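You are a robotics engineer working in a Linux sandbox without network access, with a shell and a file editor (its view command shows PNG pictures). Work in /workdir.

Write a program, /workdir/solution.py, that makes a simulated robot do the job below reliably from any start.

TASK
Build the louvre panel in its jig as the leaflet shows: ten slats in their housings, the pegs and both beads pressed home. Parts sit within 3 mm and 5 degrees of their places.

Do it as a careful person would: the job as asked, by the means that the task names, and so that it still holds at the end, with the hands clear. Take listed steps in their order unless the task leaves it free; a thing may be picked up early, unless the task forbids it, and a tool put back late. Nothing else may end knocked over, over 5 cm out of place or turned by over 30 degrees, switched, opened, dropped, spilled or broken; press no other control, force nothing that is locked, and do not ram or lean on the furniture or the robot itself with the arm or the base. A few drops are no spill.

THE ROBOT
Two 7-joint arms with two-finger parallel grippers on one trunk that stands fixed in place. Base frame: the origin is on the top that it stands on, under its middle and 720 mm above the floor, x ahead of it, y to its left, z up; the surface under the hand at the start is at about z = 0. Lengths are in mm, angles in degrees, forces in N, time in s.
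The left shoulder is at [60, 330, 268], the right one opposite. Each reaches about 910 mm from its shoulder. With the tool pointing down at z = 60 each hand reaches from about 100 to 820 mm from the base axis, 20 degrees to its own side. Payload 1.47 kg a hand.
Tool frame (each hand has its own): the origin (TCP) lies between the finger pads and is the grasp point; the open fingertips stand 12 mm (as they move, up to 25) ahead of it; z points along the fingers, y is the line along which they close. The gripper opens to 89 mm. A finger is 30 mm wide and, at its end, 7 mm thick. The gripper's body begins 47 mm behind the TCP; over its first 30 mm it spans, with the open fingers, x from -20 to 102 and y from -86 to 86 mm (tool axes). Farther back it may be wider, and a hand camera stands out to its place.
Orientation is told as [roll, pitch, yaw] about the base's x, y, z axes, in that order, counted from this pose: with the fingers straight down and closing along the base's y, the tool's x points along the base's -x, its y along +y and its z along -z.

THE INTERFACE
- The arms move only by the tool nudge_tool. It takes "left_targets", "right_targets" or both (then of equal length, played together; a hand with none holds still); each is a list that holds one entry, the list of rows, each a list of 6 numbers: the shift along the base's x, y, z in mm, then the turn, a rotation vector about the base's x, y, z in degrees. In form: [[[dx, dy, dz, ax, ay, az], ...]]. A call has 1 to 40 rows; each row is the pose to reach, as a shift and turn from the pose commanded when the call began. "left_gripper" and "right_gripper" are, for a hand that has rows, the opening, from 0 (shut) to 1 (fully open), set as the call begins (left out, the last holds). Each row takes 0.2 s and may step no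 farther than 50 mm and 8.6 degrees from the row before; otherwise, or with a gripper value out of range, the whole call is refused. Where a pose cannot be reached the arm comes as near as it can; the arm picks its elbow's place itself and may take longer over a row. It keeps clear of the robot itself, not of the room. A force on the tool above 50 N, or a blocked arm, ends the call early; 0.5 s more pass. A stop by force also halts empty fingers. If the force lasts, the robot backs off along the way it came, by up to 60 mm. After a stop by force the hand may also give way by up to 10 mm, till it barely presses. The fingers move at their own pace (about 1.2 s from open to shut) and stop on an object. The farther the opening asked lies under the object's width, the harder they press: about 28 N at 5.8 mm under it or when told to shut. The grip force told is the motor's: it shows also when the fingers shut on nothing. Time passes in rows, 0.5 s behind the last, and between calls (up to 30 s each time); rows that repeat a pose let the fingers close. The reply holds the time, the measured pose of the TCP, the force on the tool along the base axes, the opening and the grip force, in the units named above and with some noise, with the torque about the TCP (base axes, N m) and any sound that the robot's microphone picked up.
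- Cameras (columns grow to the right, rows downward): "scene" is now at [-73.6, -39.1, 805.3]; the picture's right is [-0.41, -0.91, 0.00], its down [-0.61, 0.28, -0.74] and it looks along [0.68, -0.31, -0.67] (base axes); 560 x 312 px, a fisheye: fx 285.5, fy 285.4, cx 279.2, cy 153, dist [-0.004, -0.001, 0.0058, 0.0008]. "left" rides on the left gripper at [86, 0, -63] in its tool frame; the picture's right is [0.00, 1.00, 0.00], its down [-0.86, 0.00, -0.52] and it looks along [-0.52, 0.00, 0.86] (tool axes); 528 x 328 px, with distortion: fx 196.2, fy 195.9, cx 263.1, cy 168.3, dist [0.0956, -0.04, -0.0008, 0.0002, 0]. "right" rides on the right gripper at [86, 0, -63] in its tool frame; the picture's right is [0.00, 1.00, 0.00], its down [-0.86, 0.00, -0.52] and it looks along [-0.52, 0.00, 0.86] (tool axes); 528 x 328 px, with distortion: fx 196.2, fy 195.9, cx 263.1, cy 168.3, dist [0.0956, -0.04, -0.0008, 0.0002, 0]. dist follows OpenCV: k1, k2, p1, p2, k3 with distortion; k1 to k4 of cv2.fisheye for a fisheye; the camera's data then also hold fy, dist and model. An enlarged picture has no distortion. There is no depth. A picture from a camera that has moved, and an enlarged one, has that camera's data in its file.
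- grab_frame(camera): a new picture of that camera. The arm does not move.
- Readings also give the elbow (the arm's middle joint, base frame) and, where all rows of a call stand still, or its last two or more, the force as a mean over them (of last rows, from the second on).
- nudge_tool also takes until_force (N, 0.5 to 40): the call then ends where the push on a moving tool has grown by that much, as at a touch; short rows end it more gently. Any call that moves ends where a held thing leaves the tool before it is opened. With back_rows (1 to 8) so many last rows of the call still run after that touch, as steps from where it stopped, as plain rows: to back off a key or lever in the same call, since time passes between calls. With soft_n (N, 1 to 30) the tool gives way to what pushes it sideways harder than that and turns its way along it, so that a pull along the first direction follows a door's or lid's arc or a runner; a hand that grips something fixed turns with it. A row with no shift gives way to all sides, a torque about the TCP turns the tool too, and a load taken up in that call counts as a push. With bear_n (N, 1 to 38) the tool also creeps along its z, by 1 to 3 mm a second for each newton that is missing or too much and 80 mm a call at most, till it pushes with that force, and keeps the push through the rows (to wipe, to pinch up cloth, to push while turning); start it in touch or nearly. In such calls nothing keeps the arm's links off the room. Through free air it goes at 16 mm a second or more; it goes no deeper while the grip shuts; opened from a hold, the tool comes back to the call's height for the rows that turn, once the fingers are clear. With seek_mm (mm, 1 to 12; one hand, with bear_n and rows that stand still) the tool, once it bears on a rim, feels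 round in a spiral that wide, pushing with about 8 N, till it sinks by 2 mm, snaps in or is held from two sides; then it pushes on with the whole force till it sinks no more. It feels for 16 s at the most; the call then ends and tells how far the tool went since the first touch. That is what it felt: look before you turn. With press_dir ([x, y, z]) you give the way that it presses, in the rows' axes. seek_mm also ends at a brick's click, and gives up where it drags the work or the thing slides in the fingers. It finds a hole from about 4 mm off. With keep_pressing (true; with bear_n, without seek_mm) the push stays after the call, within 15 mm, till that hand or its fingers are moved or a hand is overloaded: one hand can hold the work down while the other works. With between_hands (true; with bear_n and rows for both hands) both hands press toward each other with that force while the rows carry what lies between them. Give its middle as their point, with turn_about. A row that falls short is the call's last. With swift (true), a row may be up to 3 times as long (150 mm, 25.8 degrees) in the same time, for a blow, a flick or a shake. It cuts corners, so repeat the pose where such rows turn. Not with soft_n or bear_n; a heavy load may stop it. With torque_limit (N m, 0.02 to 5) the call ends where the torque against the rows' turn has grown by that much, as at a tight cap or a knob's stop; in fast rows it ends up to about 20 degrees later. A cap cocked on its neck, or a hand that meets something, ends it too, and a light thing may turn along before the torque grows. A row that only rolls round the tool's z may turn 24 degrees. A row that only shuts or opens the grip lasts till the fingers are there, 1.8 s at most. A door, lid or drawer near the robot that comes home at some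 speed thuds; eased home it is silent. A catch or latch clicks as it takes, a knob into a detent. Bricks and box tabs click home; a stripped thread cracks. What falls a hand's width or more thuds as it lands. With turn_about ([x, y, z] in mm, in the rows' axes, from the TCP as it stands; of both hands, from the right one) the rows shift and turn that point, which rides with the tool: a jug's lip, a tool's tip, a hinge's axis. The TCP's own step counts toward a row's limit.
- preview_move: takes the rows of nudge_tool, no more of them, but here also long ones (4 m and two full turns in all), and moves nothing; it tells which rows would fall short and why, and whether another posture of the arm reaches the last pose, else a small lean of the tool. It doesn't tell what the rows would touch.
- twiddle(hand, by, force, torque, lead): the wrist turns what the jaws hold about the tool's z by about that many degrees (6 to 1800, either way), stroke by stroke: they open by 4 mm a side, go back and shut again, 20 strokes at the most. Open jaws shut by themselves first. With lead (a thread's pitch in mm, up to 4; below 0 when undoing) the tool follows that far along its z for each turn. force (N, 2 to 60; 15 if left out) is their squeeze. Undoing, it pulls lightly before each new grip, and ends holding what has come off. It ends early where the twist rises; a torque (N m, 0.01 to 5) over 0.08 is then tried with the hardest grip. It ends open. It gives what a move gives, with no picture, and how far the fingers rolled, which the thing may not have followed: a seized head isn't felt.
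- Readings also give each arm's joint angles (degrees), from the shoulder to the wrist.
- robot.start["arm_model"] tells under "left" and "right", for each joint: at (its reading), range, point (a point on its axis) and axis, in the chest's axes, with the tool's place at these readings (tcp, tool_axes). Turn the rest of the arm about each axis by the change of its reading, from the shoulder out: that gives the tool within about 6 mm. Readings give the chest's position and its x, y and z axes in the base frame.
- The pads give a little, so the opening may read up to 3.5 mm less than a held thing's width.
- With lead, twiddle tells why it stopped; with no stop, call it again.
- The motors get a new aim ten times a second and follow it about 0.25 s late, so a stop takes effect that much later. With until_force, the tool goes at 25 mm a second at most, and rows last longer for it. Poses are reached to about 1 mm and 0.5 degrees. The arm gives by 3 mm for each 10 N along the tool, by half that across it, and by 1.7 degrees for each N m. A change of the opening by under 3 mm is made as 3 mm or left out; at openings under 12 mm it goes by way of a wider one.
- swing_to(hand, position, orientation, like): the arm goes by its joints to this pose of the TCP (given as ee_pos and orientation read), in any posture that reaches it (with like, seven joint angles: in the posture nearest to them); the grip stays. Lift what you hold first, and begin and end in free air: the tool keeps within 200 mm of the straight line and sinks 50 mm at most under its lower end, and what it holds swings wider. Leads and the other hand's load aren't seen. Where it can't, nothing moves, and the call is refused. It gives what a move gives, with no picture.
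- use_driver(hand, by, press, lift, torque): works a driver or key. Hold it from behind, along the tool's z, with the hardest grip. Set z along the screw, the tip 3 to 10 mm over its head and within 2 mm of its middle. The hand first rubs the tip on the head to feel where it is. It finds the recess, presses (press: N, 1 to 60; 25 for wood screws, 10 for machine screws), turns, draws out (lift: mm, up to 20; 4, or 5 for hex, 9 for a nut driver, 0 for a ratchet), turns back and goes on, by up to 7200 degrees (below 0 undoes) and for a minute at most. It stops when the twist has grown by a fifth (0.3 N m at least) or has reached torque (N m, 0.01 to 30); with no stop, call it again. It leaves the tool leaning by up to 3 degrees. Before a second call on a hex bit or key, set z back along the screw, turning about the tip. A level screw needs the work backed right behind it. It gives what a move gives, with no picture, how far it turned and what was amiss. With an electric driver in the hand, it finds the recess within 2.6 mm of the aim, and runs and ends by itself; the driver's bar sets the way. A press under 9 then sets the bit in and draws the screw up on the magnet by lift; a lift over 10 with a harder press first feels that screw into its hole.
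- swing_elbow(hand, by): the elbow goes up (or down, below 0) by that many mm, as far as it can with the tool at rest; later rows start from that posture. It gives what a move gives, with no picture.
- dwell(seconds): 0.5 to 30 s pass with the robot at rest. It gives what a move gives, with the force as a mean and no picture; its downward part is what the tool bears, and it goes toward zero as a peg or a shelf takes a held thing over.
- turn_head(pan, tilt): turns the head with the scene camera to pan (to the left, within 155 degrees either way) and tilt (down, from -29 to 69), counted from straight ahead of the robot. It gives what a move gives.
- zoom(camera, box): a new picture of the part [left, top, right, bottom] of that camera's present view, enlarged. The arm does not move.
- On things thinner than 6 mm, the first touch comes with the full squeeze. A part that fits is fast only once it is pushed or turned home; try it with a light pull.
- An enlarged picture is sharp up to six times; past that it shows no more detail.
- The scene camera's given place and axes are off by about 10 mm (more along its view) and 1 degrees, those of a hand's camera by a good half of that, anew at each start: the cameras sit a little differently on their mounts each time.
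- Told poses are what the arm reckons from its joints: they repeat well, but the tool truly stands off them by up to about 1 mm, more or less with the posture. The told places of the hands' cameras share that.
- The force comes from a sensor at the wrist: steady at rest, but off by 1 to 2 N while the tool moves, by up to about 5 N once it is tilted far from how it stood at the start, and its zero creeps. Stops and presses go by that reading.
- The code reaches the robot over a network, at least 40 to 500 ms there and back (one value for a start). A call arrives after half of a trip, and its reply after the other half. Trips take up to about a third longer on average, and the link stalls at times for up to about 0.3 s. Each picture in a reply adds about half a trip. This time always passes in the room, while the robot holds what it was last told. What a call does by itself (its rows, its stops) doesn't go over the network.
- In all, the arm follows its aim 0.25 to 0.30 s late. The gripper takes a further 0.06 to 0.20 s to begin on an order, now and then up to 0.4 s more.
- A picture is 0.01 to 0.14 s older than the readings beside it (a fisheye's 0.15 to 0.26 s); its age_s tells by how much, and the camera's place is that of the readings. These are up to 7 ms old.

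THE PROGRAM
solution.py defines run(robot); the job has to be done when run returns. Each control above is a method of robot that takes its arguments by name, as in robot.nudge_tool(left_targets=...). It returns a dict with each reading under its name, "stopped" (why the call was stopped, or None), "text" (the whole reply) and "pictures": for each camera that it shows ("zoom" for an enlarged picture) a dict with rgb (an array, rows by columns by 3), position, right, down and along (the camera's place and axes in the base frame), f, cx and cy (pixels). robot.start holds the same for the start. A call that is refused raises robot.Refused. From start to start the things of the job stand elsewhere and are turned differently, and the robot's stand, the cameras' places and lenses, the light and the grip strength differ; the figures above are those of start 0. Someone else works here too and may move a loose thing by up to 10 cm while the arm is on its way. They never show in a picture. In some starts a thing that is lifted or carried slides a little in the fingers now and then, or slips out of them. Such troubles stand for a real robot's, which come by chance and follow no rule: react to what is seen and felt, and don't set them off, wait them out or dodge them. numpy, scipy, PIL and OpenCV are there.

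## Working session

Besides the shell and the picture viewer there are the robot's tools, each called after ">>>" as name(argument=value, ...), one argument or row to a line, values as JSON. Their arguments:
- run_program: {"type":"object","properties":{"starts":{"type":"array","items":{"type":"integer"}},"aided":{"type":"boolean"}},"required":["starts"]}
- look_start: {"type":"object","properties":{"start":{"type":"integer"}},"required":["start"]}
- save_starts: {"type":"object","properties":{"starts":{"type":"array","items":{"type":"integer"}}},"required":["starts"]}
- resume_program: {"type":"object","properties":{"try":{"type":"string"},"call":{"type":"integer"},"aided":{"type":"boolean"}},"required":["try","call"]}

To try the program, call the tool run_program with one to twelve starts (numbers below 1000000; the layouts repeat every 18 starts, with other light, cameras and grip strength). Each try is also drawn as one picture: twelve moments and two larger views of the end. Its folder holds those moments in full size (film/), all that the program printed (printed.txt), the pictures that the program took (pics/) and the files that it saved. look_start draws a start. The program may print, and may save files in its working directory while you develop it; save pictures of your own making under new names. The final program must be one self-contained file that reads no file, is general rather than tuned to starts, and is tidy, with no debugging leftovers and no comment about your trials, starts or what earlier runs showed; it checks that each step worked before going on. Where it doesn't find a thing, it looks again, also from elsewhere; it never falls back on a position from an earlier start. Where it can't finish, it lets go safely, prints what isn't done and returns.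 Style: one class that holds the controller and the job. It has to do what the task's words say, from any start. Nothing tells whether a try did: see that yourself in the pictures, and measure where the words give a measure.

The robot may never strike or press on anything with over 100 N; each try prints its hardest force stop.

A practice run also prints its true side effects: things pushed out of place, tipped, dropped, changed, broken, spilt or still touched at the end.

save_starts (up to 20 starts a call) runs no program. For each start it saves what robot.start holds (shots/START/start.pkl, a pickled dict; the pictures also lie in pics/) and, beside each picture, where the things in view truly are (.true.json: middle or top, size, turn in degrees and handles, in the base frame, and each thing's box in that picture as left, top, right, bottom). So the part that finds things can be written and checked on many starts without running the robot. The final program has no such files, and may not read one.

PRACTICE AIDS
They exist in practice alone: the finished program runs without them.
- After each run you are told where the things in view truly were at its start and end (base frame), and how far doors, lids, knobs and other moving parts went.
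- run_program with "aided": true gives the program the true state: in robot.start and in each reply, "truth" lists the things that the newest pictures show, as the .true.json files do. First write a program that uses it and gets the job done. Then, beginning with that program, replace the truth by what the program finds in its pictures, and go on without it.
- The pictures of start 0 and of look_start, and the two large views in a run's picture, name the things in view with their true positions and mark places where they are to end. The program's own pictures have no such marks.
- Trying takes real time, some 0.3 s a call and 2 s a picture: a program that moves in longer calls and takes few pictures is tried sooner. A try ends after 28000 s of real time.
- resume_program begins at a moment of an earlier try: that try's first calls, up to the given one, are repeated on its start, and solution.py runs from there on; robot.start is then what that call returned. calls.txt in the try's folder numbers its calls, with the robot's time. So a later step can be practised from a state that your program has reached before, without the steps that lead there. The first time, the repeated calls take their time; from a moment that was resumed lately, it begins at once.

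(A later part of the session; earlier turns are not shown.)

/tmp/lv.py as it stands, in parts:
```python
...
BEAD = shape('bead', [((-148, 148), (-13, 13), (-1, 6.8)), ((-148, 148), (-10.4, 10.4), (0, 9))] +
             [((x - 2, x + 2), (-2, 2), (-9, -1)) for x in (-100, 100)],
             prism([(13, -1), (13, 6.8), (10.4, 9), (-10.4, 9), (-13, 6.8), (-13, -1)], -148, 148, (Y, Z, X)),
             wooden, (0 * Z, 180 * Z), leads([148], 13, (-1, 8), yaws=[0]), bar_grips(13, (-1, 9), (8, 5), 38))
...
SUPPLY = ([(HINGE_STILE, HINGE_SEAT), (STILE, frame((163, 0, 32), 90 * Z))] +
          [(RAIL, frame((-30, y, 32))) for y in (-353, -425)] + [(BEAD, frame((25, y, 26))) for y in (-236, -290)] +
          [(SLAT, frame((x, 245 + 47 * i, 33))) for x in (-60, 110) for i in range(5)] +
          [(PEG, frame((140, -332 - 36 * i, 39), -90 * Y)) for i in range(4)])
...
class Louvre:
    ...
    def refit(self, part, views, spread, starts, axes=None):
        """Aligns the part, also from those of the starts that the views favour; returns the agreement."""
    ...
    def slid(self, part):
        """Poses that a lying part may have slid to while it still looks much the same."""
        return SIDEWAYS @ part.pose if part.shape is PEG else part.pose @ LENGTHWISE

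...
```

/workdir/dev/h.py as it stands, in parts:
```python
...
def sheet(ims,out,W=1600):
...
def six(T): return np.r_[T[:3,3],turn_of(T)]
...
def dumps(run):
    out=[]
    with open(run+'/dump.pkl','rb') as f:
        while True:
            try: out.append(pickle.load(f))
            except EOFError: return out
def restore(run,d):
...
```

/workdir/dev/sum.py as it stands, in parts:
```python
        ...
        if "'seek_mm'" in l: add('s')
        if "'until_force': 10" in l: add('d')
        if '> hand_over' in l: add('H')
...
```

>>> run_program(
  starts=[54,55,56,57],
  aided=true,
)

```text
start 54: the program ran to its end; ended at 1532 s after 777 calls; force stops 0; side effects: none; picture: runs/038_start54/film.png
truly, at the start (base frame, mm): closing stile middle [720.0, -90.0, 18.0], turned 87.0 degrees; louvre rail middle [467.0, -552.0, 32.0], turned 90.0 degrees; louvre rail middle [455.0, -498.0, 32.0], turned -91.0 degrees; louvre slat middle [607.0, 118.0, 33.0], turned 90.0 degrees; louvre slat middle [607.0, 165.0, 33.0], turned 90.0 degrees; louvre slat middle [607.0, 212.0, 33.0], turned 90.0 degrees; louvre slat middle [607.0, 259.0, 33.0], turned 90.0 degrees; louvre slat middle [607.0, 306.0, 33.0], turned 90.0 degrees; louvre slat middle [437.0, 118.0, 33.0], turned 90.0 degrees; louvre slat middle [437.0, 165.0, 33.0], turned 90.0 degrees; louvre slat middle [437.0, 212.0, 33.0], turned 90.0 degrees; louvre slat middle [437.0, 259.0, 33.0], turned 90.0 degrees; louvre slat middle [437.0, 306.0, 33.0], turned 90.0 degrees; cover bead middle [522.0, -417.0, 26.0], turned -180.0 degrees; oak peg middle [637.0, -567.0, 39.0], turned 90.0 degrees; oak peg middle [637.0, -531.0, 39.0], turned 90.0 degrees
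truly, at the end (base frame, mm): closing stile middle [579.0, -127.0, 32.0], turned 90.0 degrees; louvre rail middle [497.0, -297.0, 32.0], turned 90.0 degrees; louvre rail middle [497.0, 43.0, 32.0], turned -90.0 degrees; louvre slat middle [497.0, -31.0, 32.0], turned 90.0 degrees; louvre slat middle [496.0, -87.0, 32.0], turned 90.0 degrees; louvre slat middle [497.0, -143.0, 32.0], turned 90.0 degrees; louvre slat middle [497.0, -199.0, 32.0], turned 90.0 degrees; louvre slat middle [496.0, -255.0, 32.0], turned 90.0 degrees; louvre slat middle [497.0, -3.0, 32.0], turned 90.0 degrees; louvre slat middle [497.0, -59.0, 32.0], turned 90.0 degrees; louvre slat middle [497.0, -115.0, 32.0], turned -90.0 degrees; louvre slat middle [497.0, -171.0, 32.0], turned 90.0 degrees; louvre slat middle [497.0, -227.0, 32.0], turned 90.0 degrees; cover bead middle [420.0, -127.0, 50.0], turned -90.0 degrees; oak peg middle [415.0, -297.0, 39.0], turned 127.0 degrees; oak peg middle [579.0, -297.0, 39.0], turned 130.0 degrees
closing stile: the closing stile slipped out of the fingers
rail 1: the rail slipped out of the fingers
rail 1: the rail slipped out of the fingers
peg 1: it does not go in
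slat 2: the slat slipped out of the fingers
slat 5: the slat slipped out of the fingers
slat 5: the slat slipped out of the fingers
slat 5: the slat slipped out of the fingers
bead 1: the bead slipped out of the fingers
bead 1: the bead slipped out of the fingers
The panel is built.

start 55: the program ran to its end; ended at 1035 s after 565 calls; force stops 0; side effects: none; picture: runs/038_start55/film.png
truly, at the start (base frame, mm): closing stile middle [660.0, -127.0, 32.0], turned 90.0 degrees; louvre rail middle [442.0, -576.0, 32.0], turned 109.0 degrees; louvre rail middle [467.0, -480.0, 32.0], turned 90.0 degrees; louvre slat middle [607.0, 118.0, 33.0], turned 90.0 degrees; louvre slat middle [607.0, 165.0, 33.0], turned 90.0 degrees; louvre slat middle [607.0, 212.0, 33.0], turned 90.0 degrees; louvre slat middle [607.0, 259.0, 33.0], turned 90.0 degrees; louvre slat middle [607.0, 306.0, 33.0], turned 90.0 degrees; louvre slat middle [437.0, 118.0, 33.0], turned 90.0 degrees; louvre slat middle [437.0, 165.0, 33.0], turned 90.0 degrees; louvre slat middle [437.0, 212.0, 33.0], turned 90.0 degrees; louvre slat middle [437.0, 259.0, 33.0], turned 90.0 degrees; louvre slat middle [437.0, 306.0, 33.0], turned 90.0 degrees; cover bead middle [522.0, -417.0, 26.0], turned -180.0 degrees; oak peg middle [637.0, -567.0, 39.0], turned 90.0 degrees; oak peg middle [637.0, -531.0, 39.0], turned 90.0 degrees
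truly, at the end (base frame, mm): closing stile middle [579.0, -126.0, 32.0], turned 90.0 degrees; louvre rail middle [497.0, -297.0, 32.0], turned 90.0 degrees; louvre rail middle [497.0, 43.0, 32.0], turned 90.0 degrees; louvre slat middle [497.0, -30.0, 32.0], turned 90.0 degrees; louvre slat middle [497.0, -86.0, 32.0], turned 90.0 degrees; louvre slat middle [497.0, -142.0, 32.0], turned 90.0 degrees; louvre slat middle [497.0, -198.0, 32.0], turned 90.0 degrees; louvre slat middle [497.0, -254.0, 32.0], turned 90.0 degrees; louvre slat middle [496.0, -2.0, 32.0], turned 90.0 degrees; louvre slat middle [497.0, -58.0, 32.0], turned 90.0 degrees; louvre slat middle [497.0, -114.0, 32.0], turned 90.0 degrees; louvre slat middle [497.0, -170.0, 32.0], turned 90.0 degrees; louvre slat middle [497.0, -226.0, 32.0], turned 90.0 degrees; cover bead middle [420.0, -127.0, 50.0], turned -90.0 degrees; oak peg middle [415.0, -297.0, 39.0], turned 118.0 degrees; oak peg middle [579.0, -296.0, 39.0], turned 102.0 degrees
rail 2: the rail is not where it was
peg 3: it does not go in
The panel is built.

start 56: the program ran to its end; ended at 1457 s after 803 calls; force stops 0; side effects: none; picture: runs/038_start56/film.png
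truly, at the start (base frame, mm): closing stile middle [660.0, -127.0, 32.0], turned 90.0 degrees; louvre rail middle [392.0, -573.0, 32.0], turned -105.0 degrees; louvre rail middle [467.0, -480.0, 32.0], turned 90.0 degrees; louvre slat middle [607.0, 118.0, 33.0], turned 90.0 degrees; louvre slat middle [607.0, 165.0, 33.0], turned 90.0 degrees; louvre slat middle [607.0, 212.0, 33.0], turned 90.0 degrees; louvre slat middle [607.0, 259.0, 33.0], turned 90.0 degrees; louvre slat middle [607.0, 306.0, 33.0], turned 90.0 degrees; louvre slat middle [437.0, 118.0, 33.0], turned 90.0 degrees; louvre slat middle [437.0, 165.0, 33.0], turned 90.0 degrees; louvre slat middle [437.0, 212.0, 33.0], turned 90.0 degrees; louvre slat middle [437.0, 259.0, 33.0], turned 90.0 degrees; louvre slat middle [437.0, 306.0, 33.0], turned 90.0 degrees; cover bead middle [522.0, -417.0, 26.0], turned -180.0 degrees; oak peg middle [637.0, -567.0, 39.0], turned 90.0 degrees; oak peg middle [637.0, -531.0, 39.0], turned 90.0 degrees
truly, at the end (base frame, mm): closing stile middle [579.0, -127.0, 32.0], turned 90.0 degrees; louvre rail middle [497.0, -297.0, 32.0], turned -90.0 degrees; louvre rail middle [497.0, 43.0, 32.0], turned 90.0 degrees; louvre slat middle [497.0, -3.0, 32.0], turned 90.0 degrees; louvre slat middle [497.0, -87.0, 32.0], turned 90.0 degrees; louvre slat middle [497.0, -143.0, 32.0], turned 90.0 degrees; louvre slat middle [497.0, -199.0, 32.0], turned 90.0 degrees; louvre slat middle [497.0, -255.0, 32.0], turned 90.0 degrees; louvre slat middle [497.0, -31.0, 32.0], turned 90.0 degrees; louvre slat middle [497.0, -59.0, 32.0], turned 90.0 degrees; louvre slat middle [497.0, -115.0, 32.0], turned 90.0 degrees; louvre slat middle [497.0, -171.0, 32.0], turned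 90.0 degrees; louvre slat middle [497.0, -227.0, 32.0], turned 90.0 degrees; cover bead middle [420.0, -127.0, 50.0], turned -90.0 degrees; oak peg middle [415.0, -297.0, 39.0], turned 101.0 degrees; oak peg middle [579.0, -297.0, 39.0], turned 100.0 degrees
rail 2: the rail slipped out of the fingers
peg 4: it does not go in
peg 4: the peg does not sit in the fingers as it should
slat 8: the slat slipped out of the fingers
bead 1: the bead slipped out of the fingers
bead 1: the bead slipped out of the fingers
bead 1: it did not snap in
bead 1: the fingers missed the bead
bead 1: it did not snap in
bead 1: it did not snap in
The panel is built.

start 57: the program ran to its end; ended at 1348 s after 697 calls; force stops 1, the hardest at 50 N; side effects: none; picture: runs/038_start57/film.png
truly, at the start (base frame, mm): closing stile middle [660.0, -127.0, 32.0], turned 90.0 degrees; louvre rail middle [431.0, -583.0, 32.0], turned -74.0 degrees; louvre rail middle [388.0, -481.0, 32.0], turned 92.0 degrees; louvre slat middle [607.0, 118.0, 33.0], turned 90.0 degrees; louvre slat middle [607.0, 165.0, 33.0], turned 90.0 degrees; louvre slat middle [607.0, 212.0, 33.0], turned 90.0 degrees; louvre slat middle [607.0, 259.0, 33.0], turned 90.0 degrees; louvre slat middle [607.0, 306.0, 33.0], turned 90.0 degrees; louvre slat middle [437.0, 118.0, 33.0], turned 90.0 degrees; louvre slat middle [437.0, 165.0, 33.0], turned 90.0 degrees; louvre slat middle [437.0, 212.0, 33.0], turned 90.0 degrees; louvre slat middle [437.0, 259.0, 33.0], turned 90.0 degrees; louvre slat middle [437.0, 306.0, 33.0], turned 90.0 degrees; cover bead middle [522.0, -417.0, 26.0], turned -180.0 degrees; oak peg middle [637.0, -567.0, 39.0], turned 90.0 degrees; oak peg middle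 [637.0, -531.0, 39.0], turned 90.0 degrees
truly, at the end (base frame, mm): closing stile middle [579.0, -127.0, 32.0], turned 90.0 degrees; louvre rail middle [497.0, -297.0, 32.0], turned -90.0 degrees; louvre rail middle [497.0, 43.0, 32.0], turned 90.0 degrees; louvre slat middle [496.0, -31.0, 32.0], turned 90.0 degrees; louvre slat middle [497.0, -87.0, 32.0], turned 90.0 degrees; louvre slat middle [497.0, -143.0, 32.0], turned 90.0 degrees; louvre slat middle [497.0, -199.0, 32.0], turned 90.0 degrees; louvre slat middle [497.0, -255.0, 32.0], turned 90.0 degrees; louvre slat middle [497.0, -3.0, 32.0], turned 90.0 degrees; louvre slat middle [497.0, -59.0, 32.0], turned 90.0 degrees; louvre slat middle [497.0, -115.0, 32.0], turned 90.0 degrees; louvre slat middle [497.0, -171.0, 32.0], turned 90.0 degrees; louvre slat middle [497.0, -227.0, 32.0], turned 90.0 degrees; cover bead middle [420.0, -127.0, 50.0], turned -90.0 degrees; oak peg middle [415.0, -297.0, 39.0], turned 102.0 degrees; oak peg middle [579.0, -297.0, 39.0], turned 89.0 degrees
slat 1: the slat slipped out of the fingers
slat 3: the slat slipped out of the fingers
bead 1: it did not snap in
bead 1: it did not snap in
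bead 2: the right arm was stopped on its way
The panel is built.
```

```bash
cd /workdir && python3 dev/sum.py '038*'; for s in 57 56; do echo == $s; awk '/fill bead 1/{f=1} f' runs/038_start$s/log.txt | grep '\. #\|fill\|!!\|JIT\|> \|search' | sed -e "s/ T \[.* w / w /" -e 's/ J \[[^]]*\]//' -e 's/; the commanded.*//' -e 's/row .*two side/SANK/' -e 's/the right tool went since the first touch//' -e "s/'until_force'/uf/" | cut -c1-170 | head -75; done
```

```text
038_start54 END t=1532 calls 777 cpu 193 | closingstile:HjsHF rail1:FFj rail2:j peg1:jssd. peg2:js. peg3:js. peg4:js. slat2:F slat5:FFFH bead1:FFj. bead2:js.
   closing stile: . #112 r  [578.4, -189.8, 193.7] F [0.0, 0.0, 0.2] T [-0.01, 0.04, 0.01] w 0.0 J [-3, 15, 20, 105, -6, 61, 109] row 6 (right hand): the held thing left the tool; the commanded pose i
   rail 1: . #139 r  [439.3, -436.8, 130.0] F [0.6, -0.3, 0.6] T [0.01, 0.11, 0.0] w 0.0 J [-26, -6, 10, 141, 2, 45, -16] row 5 (right hand): the held thing left the tool; the commanded pose i
   rail 1: . #159 r  [454.7, -475.4, 104.3] F [0.2, 0.0, 0.6] T [-0.02, 0.04, 0.0] w 23.2 J [-20, 2, 0, 137, 2, 41, -22] row 6 (right hand): the held thing left the tool; the commanded pose i
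   peg 1: !! insert it does not go in
   slat 2: . #384 l  [607.9, 117.4, 117.5] F [0.0, -0.3, -0.1] T [0.04, 0.0, 0.0] w 0.0 J [16, 29, 6, 96, -3, 55, 24] row 6 (left hand): the held thing left the tool; the commanded pose is
   slat 5: . #467 l  [436.8, 211.4, 105.1] F [-0.4, -0.7, 0.0] T [0.09, -0.05, 0.0] w 0.0 J [22, -3, -5, 142, 0, 40, 18] row 5 (left hand): the held thing left the tool; the commanded pose is
   slat 5: . #488 l  [452.0, 147.1, 134.9] F [-0.2, -0.7, -0.1] T [0.07, -0.03, 0.01] w 0.0 J [23, -2, -2, 137, 16, 42, 10] row 5 (left hand): the held thing left the tool; the commanded pose is
   slat 5: . #510 r  [419.4, 167.4, 99.3] F [-0.9, -0.4, -0.4] T [0.09, -0.11, -0.02] w 2.9 J [38, 38, 21, 88, -16, 58, 61] row 6 (right hand): the held thing left the tool; the commanded pose i
   bead 1: . #688 r  [521.1, -363.2, 95.9] F [-1.1, -0.3, -0.9] T [0.08, -0.16, -0.02] w 0.0 J [-31, 11, 27, 129, -8, 42, 2] row 6 (right hand): the held thing left the tool; the commanded pose i
   bead 1: . #711 r  [530.7, -323.2, 116.7] F [-0.6, -0.3, -0.6] T [0.09, -0.1, -0.02] w 0.0 J [-18, 9, 19, 126, -5, 45, -11] row 4 (right hand): the held thing left the tool; the commanded pose i
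038_start55 END t=1035 calls 565 cpu 67 | closingstile:js rail1:j rail2:Fjddd peg1:s. peg2:s. peg3:jss. peg4:js. bead1:j. bead2:js.
   rail 2: !! pick the rail is not where it was
   unfilled ['rail 1', 'rail 2']
   peg 3: !! insert it does not go in
038_start56 END t=1457 calls 803 cpu 109 | closingstile:js rail1:j rail2:Fj peg1:js. peg2:js. peg3:jsd. peg4:jss. slat8:F bead1:FFj.FF.F.FHs. bead2:s.s
   rail 2: . #106 r  [393.3, -572.7, 99.2] F [0.2, 0.5, 0.2] T [-0.07, 0.03, -0.01] w 16.4 J [3, 2, -40, 139, 3, 40, -24] row 6 (right hand): the held thing left the tool; the commanded pose i
   unfilled ['rail 1', 'rail 2']
   peg 4: !! insert it does not go in
   peg 4: !! insert the peg does not sit in the fingers as it should
   slat 8: . #451 l  [607.7, 259.8, 106.7] F [0.0, -0.1, 0.7] T [0.03, -0.01, -0.02] w 0.0 J [27, 25, -22, 107, 12, 50, -1] row 5 (left hand): the held thing left the tool; the commanded pose is
   bead 1: . #549 r  [577.6, -291.4, 117.7] F [-0.5, 0.6, 0.7] T [-0.07, -0.08, -0.02] w 0.0 J [18, 17, -15, 115, 6, 48, -23] row 5 (right hand): the held thing left the tool; the commanded pose i
   bead 1: . #572 r  [645.8, -290.7, 127.9] F [-0.4, 1.2, 0.7] T [-0.05, -0.05, -0.01] w 0.0 J [32, 31, -23, 98, -21, 55, 6] row 4 (right hand): the held thing left the tool; the commanded pose i
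   bead 1: !! pick the fingers missed the bead
038_start57 END t=1348 calls 697 cpu 95 | closingstile:js rail1:j rail2:jd peg1:js. peg2:js. peg3:j. peg4:jsd. slat1:F slat3:F slat9:dddddd bead1:js.sFs.Fs. bead2:js..
   unfilled ['rail 1', 'rail 2']
   slat 1: . #270 l  [436.9, 117.6, 116.9] F [0.1, -0.1, -0.3] T [0.01, 0.01, -0.01] w 0.0 J [8, 2, 22, 134, -1, 43, 29] row 6 (left hand): the held thing left the tool; the commanded pose is
   slat 3: . #332 l  [437.5, 164.4, 105.0] F [0.3, -0.1, -1.1] T [0.0, 0.05, 0.0] w 0.0 J [12, 0, 12, 139, 0, 41, 23] row 5 (left hand): the held thing left the tool; the commanded pose is
   bead 2: . #691 r  [418.9, -126.4, 83.3] F [0.0, 0.4, 0.3] T [-0.12, 0.06, 0.0] w 0.0 J [25, 3, 4, 140, 0, 37, 30] row 2 (right hand): the force on the tool passed its limit at 50 N (th ['stops so far: 1, the hardest at 50 N']
   bead 2: !! press the right arm was stopped on its way
== 57
> fill bead 1 t=1014
 > pick right grip [  0.    0.   26.1   0.    0.  180. ] w26 o44 of bead@[ 520.1 -363.2   25.8   -0.1   -0.    -0.2] t=1014
  . #550 r {uf: 4} [520.1, -363.1, 51.6] F [0.3, 0.3, -0.3] w 43.9  
  . #551 r  [519.9, -362.5, 52.3] F [0.3, 0.3, -0.6] w 25.9  
 > insert bead 1 t=1030
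  JITTER [ 1.9 -1.   0. ] -0.52
  . #563 r {uf: 5} [572.9, -128.5, 86.0] F [0.6, -0.1, 0.1] w 25.9 row 9 (right hand): TOUCH
  . #564 r {'bear_n': 10, 'seek_mm': 4} [569.4, -131.1, 82.7] F [1.5, 0.9, -0.9] w 25.9 SANK [': [-3.6, -2.5, -3.2]']
 > press bead@[ 573.4 -126.7   53.1    0.    -0.    89.8] bead 1 36 t=1055
  . #567 r  [573.8, -126.6, 124.4] F [0.4, 0.4, -0.4] w 0.0  
  . #569 r {uf: 3} [573.5, -127.2, 87.8] F [-0.2, 0.3, 0.5] w 0.0 row 10 (right hand): TOUCH
  . #570 r {'bear_n': 10, 'seek_mm': 4} [573.6, -131.9, 87.7] F [3.5, 0.1, 7.0] w 0.0  [': [-0.7, -4.8, -0.1]']
  . #571 r {'bear_n': 36} [574.4, -132.2, 87.6] F [0.1, -0.1, 36.3] w 0.0  
 > find bead@None t=1088
  search 0.00 bead@None  2.1s
  > take_stock t=1099
   search 0.45 bead@[559.4 -98.4  54.6   0.2  -0.8 -84.8] err [ 37.4 318.6  28.6] yaw -180.0 tilt 0 5.4s
 > pick right grip [ 0.   0.  29.1  0.   0.   0. ] w26 o44 of bead@[559.7 -94.8  48.9  -0.    0.3 -85.1] t=1143
  . #605 r {uf: 4} [559.8, -95.3, 78.0] F [0.2, 0.4, -0.4] w 44.4  
  . #606 r  [560.1, -95.2, 78.4] F [1.2, 0.4, -0.5] w 25.9  
 > insert bead 1 t=1158
  . #618 r {uf: 5} [574.3, -108.5, 86.6] F [0.4, 0.1, 0.7] w 25.9 row 9 (right hand): TOUCH
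  . #619 r {'bear_n': 10, 'seek_mm': 4} [575.4, -109.2, 85.9] F [-2.3, -0.6, 9.1] w 25.9  [': [0.8, -0.7, -0.6]']
 > press bead@[ 572.9 -127.3   55.5    0.    -0.    89.7] bead 1 36 t=1190
  . #622 r  [573.2, -127.7, 125.0] F [0.3, 0.1, -0.4] w 0.0  
  . #624 r {uf: 3} [573.4, -127.4, 90.9] F [0.2, 0.0, 0.4] w 0.0 row 8 (right hand): TOUCH
 > find bead@None t=1199
  search 0.66 bead@[ 573.4 -142.2   56.     9.5    9.9   90. ] err [ 51.4 274.8  30. ] yaw -180.0 tilt 0 2.2s
 > pick right grip [  0.    0.   26.1   0.    0.  180. ] w26 o44 of bead@[ 573.1 -142.8   56.5   12.2   12.1   89.7] t=1225
  . #643 r {uf: 4} [581.3, -143.6, 81.6] F [0.0, 0.7, -0.6] w 43.9  
  . #644 r  [581.2, -143.5, 81.7] F [-0.1, 0.6, -0.4] w 27.6  
 > insert bead 1 t=1239
  . #656 r {uf: 5} [574.3, -128.1, 82.3] F [-0.2, 0.3, -0.1] w 27.6 row 9 (right hand): TOUCH
  . #657 r {'bear_n': 10, 'seek_mm': 4} [573.3, -128.1, 73.6] F [0.2, 0.4, 0.4] w 25.9 SANK [': [-1.2, -0.6, -8.5]']
 > press bead@[ 573.1 -127.6   47.3    0.    -0.    89.7] bead 1 36 t=1262
  . #660 r  [573.3, -127.4, 125.5] F [0.1, 0.5, -0.6] w 0.0  
  . #662 r {uf: 3} [573.3, -127.5, 84.3] F [0.4, 0.7, -0.1] w 0.0 row 11 (right hand): TOUCH
  . #663 r {'bear_n': 36} [574.1, -127.3, 83.0] F [0.0, 0.8, 35.7] w 0.0  ['heard: snap']
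> fill bead 2 t=1276
 > pick right grip [  0.    0.   26.1   0.    0.  180. ] w26 o44 of bead@[ 519.9 -417.    25.9   -0.1    0.2   -0.3] t=1276
  . #670 r {uf: 4} [520.5, -417.1, 52.1] F [0.3, 0.6, -0.6] w 43.6  
  . #671 r  [520.3, -417.0, 51.9] F [0.2, 0.5, -0.4] w 25.9  
 > insert bead 2 t=1291
  JITTER [1.1 0.5 0. ] -0.75
  . #683 r {uf: 5} [419.0, -127.5, 83.5] F [-0.2, 0.1, -0.5] w 25.9 row 7 (right hand): TOUCH
  . #684 r {'bear_n': 10, 'seek_mm': 4} [419.9, -129.8, 76.4] F [0.0, 0.3, 0.3] w 25.9 SANK [': [0.6, -2.0, -7.0]']
 > press bead@[ 419.1 -127.    50.3    0.    -0.    89.7] bead 2 36 t=1318
  . #687 r  [419.3, -127.1, 124.1] F [0.2, 0.7, -0.5] w 0.0  
  . #689 r {uf: 3} [419.1, -126.6, 84.4] F [0.2, 0.6, 0.2] w 0.0 row 11 (right hand): TOUCH
  . #690 r {'bear_n': 36} [419.3, -126.4, 83.1] F [0.1, 1.2, 34.8] w 0.0  ['heard: snap']
  . #691 r  [418.9, -126.4, 83.3] F [0.0, 0.4, 0.3] w 0.0 row 2 (right hand): the force on the tool passed its limit at 50 N (th ['stops so far: 1, the hardest at 50 N']
  !! press the right arm was stopped on its way
 > press bead@[ 419.1 -127.    50.3    0.    -0.    89.7] bead 2 36 t=1332
  . #692 r  [419.0, -127.5, 124.2] F [0.3, 0.7, -0.6] w 0.0  ['stops so far: 1, the hardest at 50 N']
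  . #693 r  [419.3, -126.7, 102.2] F [0.2, 0.6, -0.2] w 0.0  ['stops so far: 1, the hardest at 50 N']
  . #694 r {uf: 3} [419.2, -127.1, 83.2] F [-0.3, 0.6, 0.4] w 0.0 row 12 (right hand): TOUCH
  . #695 r {'bear_n': 36} [419.5, -127.1, 83.0] F [0.7, 0.5, 35.9] w 0.0  ['stops so far: 1, the hardest at 50 N']
  . #696 r  [409.8, -132.2, 136.5] F [0.0, 0.8, -0.6] w 0.0  ['stops so far: 1, the hardest at 50 N']
> fill bead 1 t=1345
> fill bead 2 t=1345
. #697 r  [359.6, -430.2, 299.5] F [-0.1, 0.8, -0.5] w 0.0  ['stops so far: 1, the hardest at 50 N']
== 56
> fill bead 1 t=933
 > pick right grip [  0.    0.   26.1   0.    0.  180. ] w26 o44 of bead@[ 523.1 -356.2   26.2    0.    -0.1   -2.9] t=933
 > pick right grip [  0.    0.   26.1   0.    0.  180. ] w26 o44 of bead@[ 579.1 -358.8   26.2    0.    -0.1   -3.9] t=938
  . #544 r {uf: 4} [579.2, -358.6, 51.9] F [-0.2, 0.4, 0.5] w 44.4  
  . #545 r  [579.4, -358.6, 52.2] F [-0.1, 0.4, 0.9] w 25.9  
 > insert bead 1 t=950
  . #549 r  [577.6, -291.4, 117.7] F [-0.5, 0.6, 0.7] w 0.0 row 5 (right hand): the held thing left the tool
  !! insert the bead slipped out of the fingers
 > find bead@None t=952
  search 0.72 bead@[ 582.9 -349.2   24.7  -32.3   -3.1   10.7] err [60.9 67.8 -1.3] yaw 180.0 tilt 0 1.9s
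 > pick right grip [ 76.    0.   29.1   0.    0.  180. ] w26 o32 of bead@[ 582.6 -349.3   24.7  -32.1   -3.2   10.6] t=978
  . #567 r {uf: 4} [654.2, -319.0, 47.7] F [-0.7, 0.9, 1.3] w 31.8  
  . #568 r  [654.2, -319.0, 47.6] F [-0.5, 0.6, 0.8] w 25.9  
 > insert bead 1 t=993
  . #572 r  [645.8, -290.7, 127.9] F [-0.4, 1.2, 0.7] w 0.0 row 4 (right hand): the held thing left the tool
  !! insert the bead slipped out of the fingers
 > find bead@None t=995
  search 0.71 bead@[ 600.4 -344.6   24.5  -31.1   -2.3    8. ] err [78.4 72.4 -1.5] yaw 180.0 tilt 0 1.9s
 > pick right grip [ 38.    0.   29.1   0.    0.  180. ] w26 o32 of bead@[ 600.3 -344.5   24.3  -30.6   -2.4    8. ] t=1022
  . #592 r {uf: 4} [635.5, -324.0, 47.6] F [-0.3, 0.7, 1.5] w 31.8  
  . #593 r  [635.6, -324.4, 48.0] F [-0.1, -0.9, 2.0] w 25.9  
 > insert bead 1 t=1039
  JITTER [-0.9  0.8  0. ] -0.23
  . #605 r {uf: 5} [575.2, -85.6, 80.4] F [0.0, 0.7, 0.7] w 25.9 row 11 (right hand): TOUCH
 > press bead@[ 574.7 -126.1   51.    -0.    -0.1   89.8] bead 1 36 t=1055
  . #608 r  [574.9, -125.9, 124.9] F [0.1, 0.5, 0.8] w 0.0  
  . #610 r {uf: 3} [574.9, -125.9, 83.6] F [-0.2, 0.7, 1.3] w 0.0 row 12 (right hand): TOUCH
  . #611 r {'bear_n': 36} [576.6, -125.5, 83.3] F [-0.2, 0.4, 36.8] w 0.0  
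 > find bead@None t=1070
  search 0.50 bead@[ 568.5 -137.4   57.4   21.3  -20.6  -84.8] err [ 46.5 279.6  31.4] yaw 180.0 tilt 0 2.1s
 > pick left grip [-76.    0.   29.1   0.    0.  180. ] w26 o44 of bead@[ 568.2 -136.7   56.1   19.9  -18.4  -85.4] t=1094
  . #631 l {uf: 4} [547.8, -61.7, 82.9] F [-0.6, 0.7, 0.8] w 44.1  
  . #632 l  [547.7, -61.8, 82.9] F [-0.4, 0.9, 0.9] w 0.0  
  !! pick the fingers missed the bead
 > find bead@None t=1116
  search 0.72 bead@[ 570.  -130.6   48.     2.7   -2.7  -88.6] err [ 48.  286.4  22. ] yaw 180.0 tilt 0 2.1s
 > pick right grip [ 0.   0.  29.1  0.   0.   0. ] w26 o44 of bead@[ 569.8 -130.8   48.5    0.7   -0.4  -88.7] t=1147
  . #655 r {uf: 4} [569.9, -131.2, 77.4] F [0.1, 0.7, 0.6] w 44.1  
  . #656 r  [570.0, -131.2, 77.6] F [0.3, 0.7, 0.6] w 25.9  
 > insert bead 1 t=1160
  . #668 r {uf: 5} [574.6, -129.1, 77.6] F [0.7, 0.6, 3.5] w 25.9  
 > press bead@[ 574.9 -126.4   50.4   -0.    -0.1   89.8] bead 1 36 t=1173
  . #671 r  [574.7, -126.4, 124.6] F [0.2, 0.4, 0.6] w 0.0  
  . #673 r {uf: 3} [574.8, -126.3, 83.6] F [-0.2, 0.4, 1.4] w 0.0 row 12 (right hand): TOUCH
  . #674 r {'bear_n': 36} [578.4, -125.4, 83.3] F [-0.1, 0.4, 36.9] w 0.0  
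 > find bead@None t=1188
  search 0.44 bead@[ 569.8 -132.    59.5    8.4  -12.6  -81.1] err [ 47.8 285.   33.5] yaw 180.0 tilt 0 2.2s
 > pick right grip [ 0.   0.  26.1  0.   0.   0. ] w26 o44 of bead@[ 568.6 -131.6   54.3    3.5   -6.3  -82. ] t=1213
 > pick right grip [ 0.   0.  26.1  0.   0.   0. ] w26 o44 of bead@[555.6 -36.5  50.6   3.5  -6.4 -82.6] t=1218
 > pick right grip [ 0.   0.  26.1  0.   0.   0. ] w26 o44 of bead@[ 566.7 -131.8   54.2    3.6   -6.4  -83. ] t=1221
  . #699 r {uf: 4} [564.9, -130.7, 80.0] F [0.1, 0.4, 0.8] w 44.4  
  . #700 r  [565.0, -130.7, 80.0] F [0.0, 0.4, 0.8] w 25.9  
 > insert bead 1 t=1234
  . #712 r {uf: 5} [574.5, -126.3, 81.0] F [0.0, 0.4, 1.4] w 25.9 row 11 (right hand): TOUCH
 > press bead@[ 575.2 -126.3   51.5   -0.    -0.1   89.8] bead 1 36 t=1247
  . #715 r  [574.7, -126.5, 124.8] F [0.2, 0.5, 0.7] w 0.0  
  . #717 r {uf: 3} [575.6, -126.4, 83.6] F [0.0, 0.3, 1.5] w 0.0 row 12 (right hand): TOUCH
  . #718 r {'bear_n': 36} [577.1, -126.4, 83.2] F [0.8, 0.8, 35.4] w 0.0  
 > find bead@None t=1262
  search 0.43 bead@[ 565.6 -146.3   60.9 -115.8  110.2  -24.1] err [ 43.6 270.7  34.9] yaw 180.0 tilt 0 2.1s
 > pick left grip [ -38.    -0.   -21.1    0.  -180.     0. ] w26 o44 of bead@[ 565.9 -146.    54.6 -126.4  120.1   -7. ] t=1286
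  . #738 l {uf: 4} [559.8, -108.3, 75.4] F [-0.2, 0.9, 1.0] w 44.4  
  . #739 l  [559.9, -108.4, 75.5] F [-0.4, 1.0, 1.2] w 26.2  
 > hand_over right grip [ 38.    0.   26.1   0.    0.  180. ] w26 o40 of bead@[ 563.9 -129.5  104.4 -126.9  119.3   -6.6] t=1314
  . #750 r {uf: 4} [565.5, -104.0, 159.5] F [0.3, 0.3, 0.4] w 40.2  
  . #751 r  [565.3, -103.8, 159.3] F [0.0, 0.3, 0.5] w 26.9  
 > insert bead 1 t=1347
  . #765 r {uf: 5} [574.3, -87.5, 83.5] F [0.1, 0.1, 1.7] w 26.2 row 8 (right hand): TOUCH
  . #766 r {'bear_n': 10, 'seek_mm': 4} [574.1, -89.5, 76.1] F [0.1, 0.3, 2.2] w 25.9 SANK [': [-0.4, -2.1, -7.6]']
 > press bead@[ 575.  -125.9   49.9   -0.    -0.1   89.8] bead 1 36 t=1370
  . #769 r  [574.3, -125.5, 124.6] F [0.4, 0.2, 1.0] w 0.0  
  . #772 r {uf: 3} [575.2, -125.6, 84.9] F [0.1, 0.2, 1.3] w 0.0 row 12 (right hand): TOUCH
  . #773 r {'bear_n': 36} [575.8, -126.0, 83.5] F [0.0, -0.3, 35.7] w 0.0  ['heard: snap']
> fill bead 2 t=1387
 > pick right grip [  0.    0.   26.1   0.    0.  180. ] w26 o44 of bead@[ 522.6 -416.1   25.8   -0.    -0.2   -0.3] t=1387
```

```bash
cd /workdir/dev && cat > p10.py <<'EOF'
from h import *
run='../runs/038_start56'
D=[d for d in dumps(run) if SUPPLY[d['part']][0] is BEAD and d['name']=='refit' and not d['held'] and len(d['views'])==3]
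print([d['call'] for d in D])
ims=[]
for d in D[1:3]+D[-1:]:
    L,p,vs=restore(run,d); s=L.refit(p,vs,(3,)*6,L.slid(p)); print(d['call'],s,six(p.pose),[(t['centre'],t.get('yaw'),t.get('tilt')) for t in d['truth'] if 'bead' in t['name']])
    for v in vs[:2]:
        im=v.image.clip(0,255).astype(np.uint8); ims.append(im[:380,60:640])
sheet(ims,'/workdir/pics/v1.png',1170)
EOF
python3 p10.py
```

```text
[561, 585, 624, 649, 687, 731]
585 0.6840779462372193 [ 600.33 -344.52   24.26  -30.64   -2.38    8.  ] [([522.0, -417.0, 26.0], 180.0, 0)]
624 0.5115203357679154 [ 568.23 -136.65   56.06   19.91  -18.43  -85.41] [([522.0, -417.0, 26.0], 180.0, 0)]
731 0.6027639200154249 [ 565.87 -146.04   54.58 -126.43  120.14   -6.98] [([522.0, -417.0, 26.0], 180.0, 0)]
```

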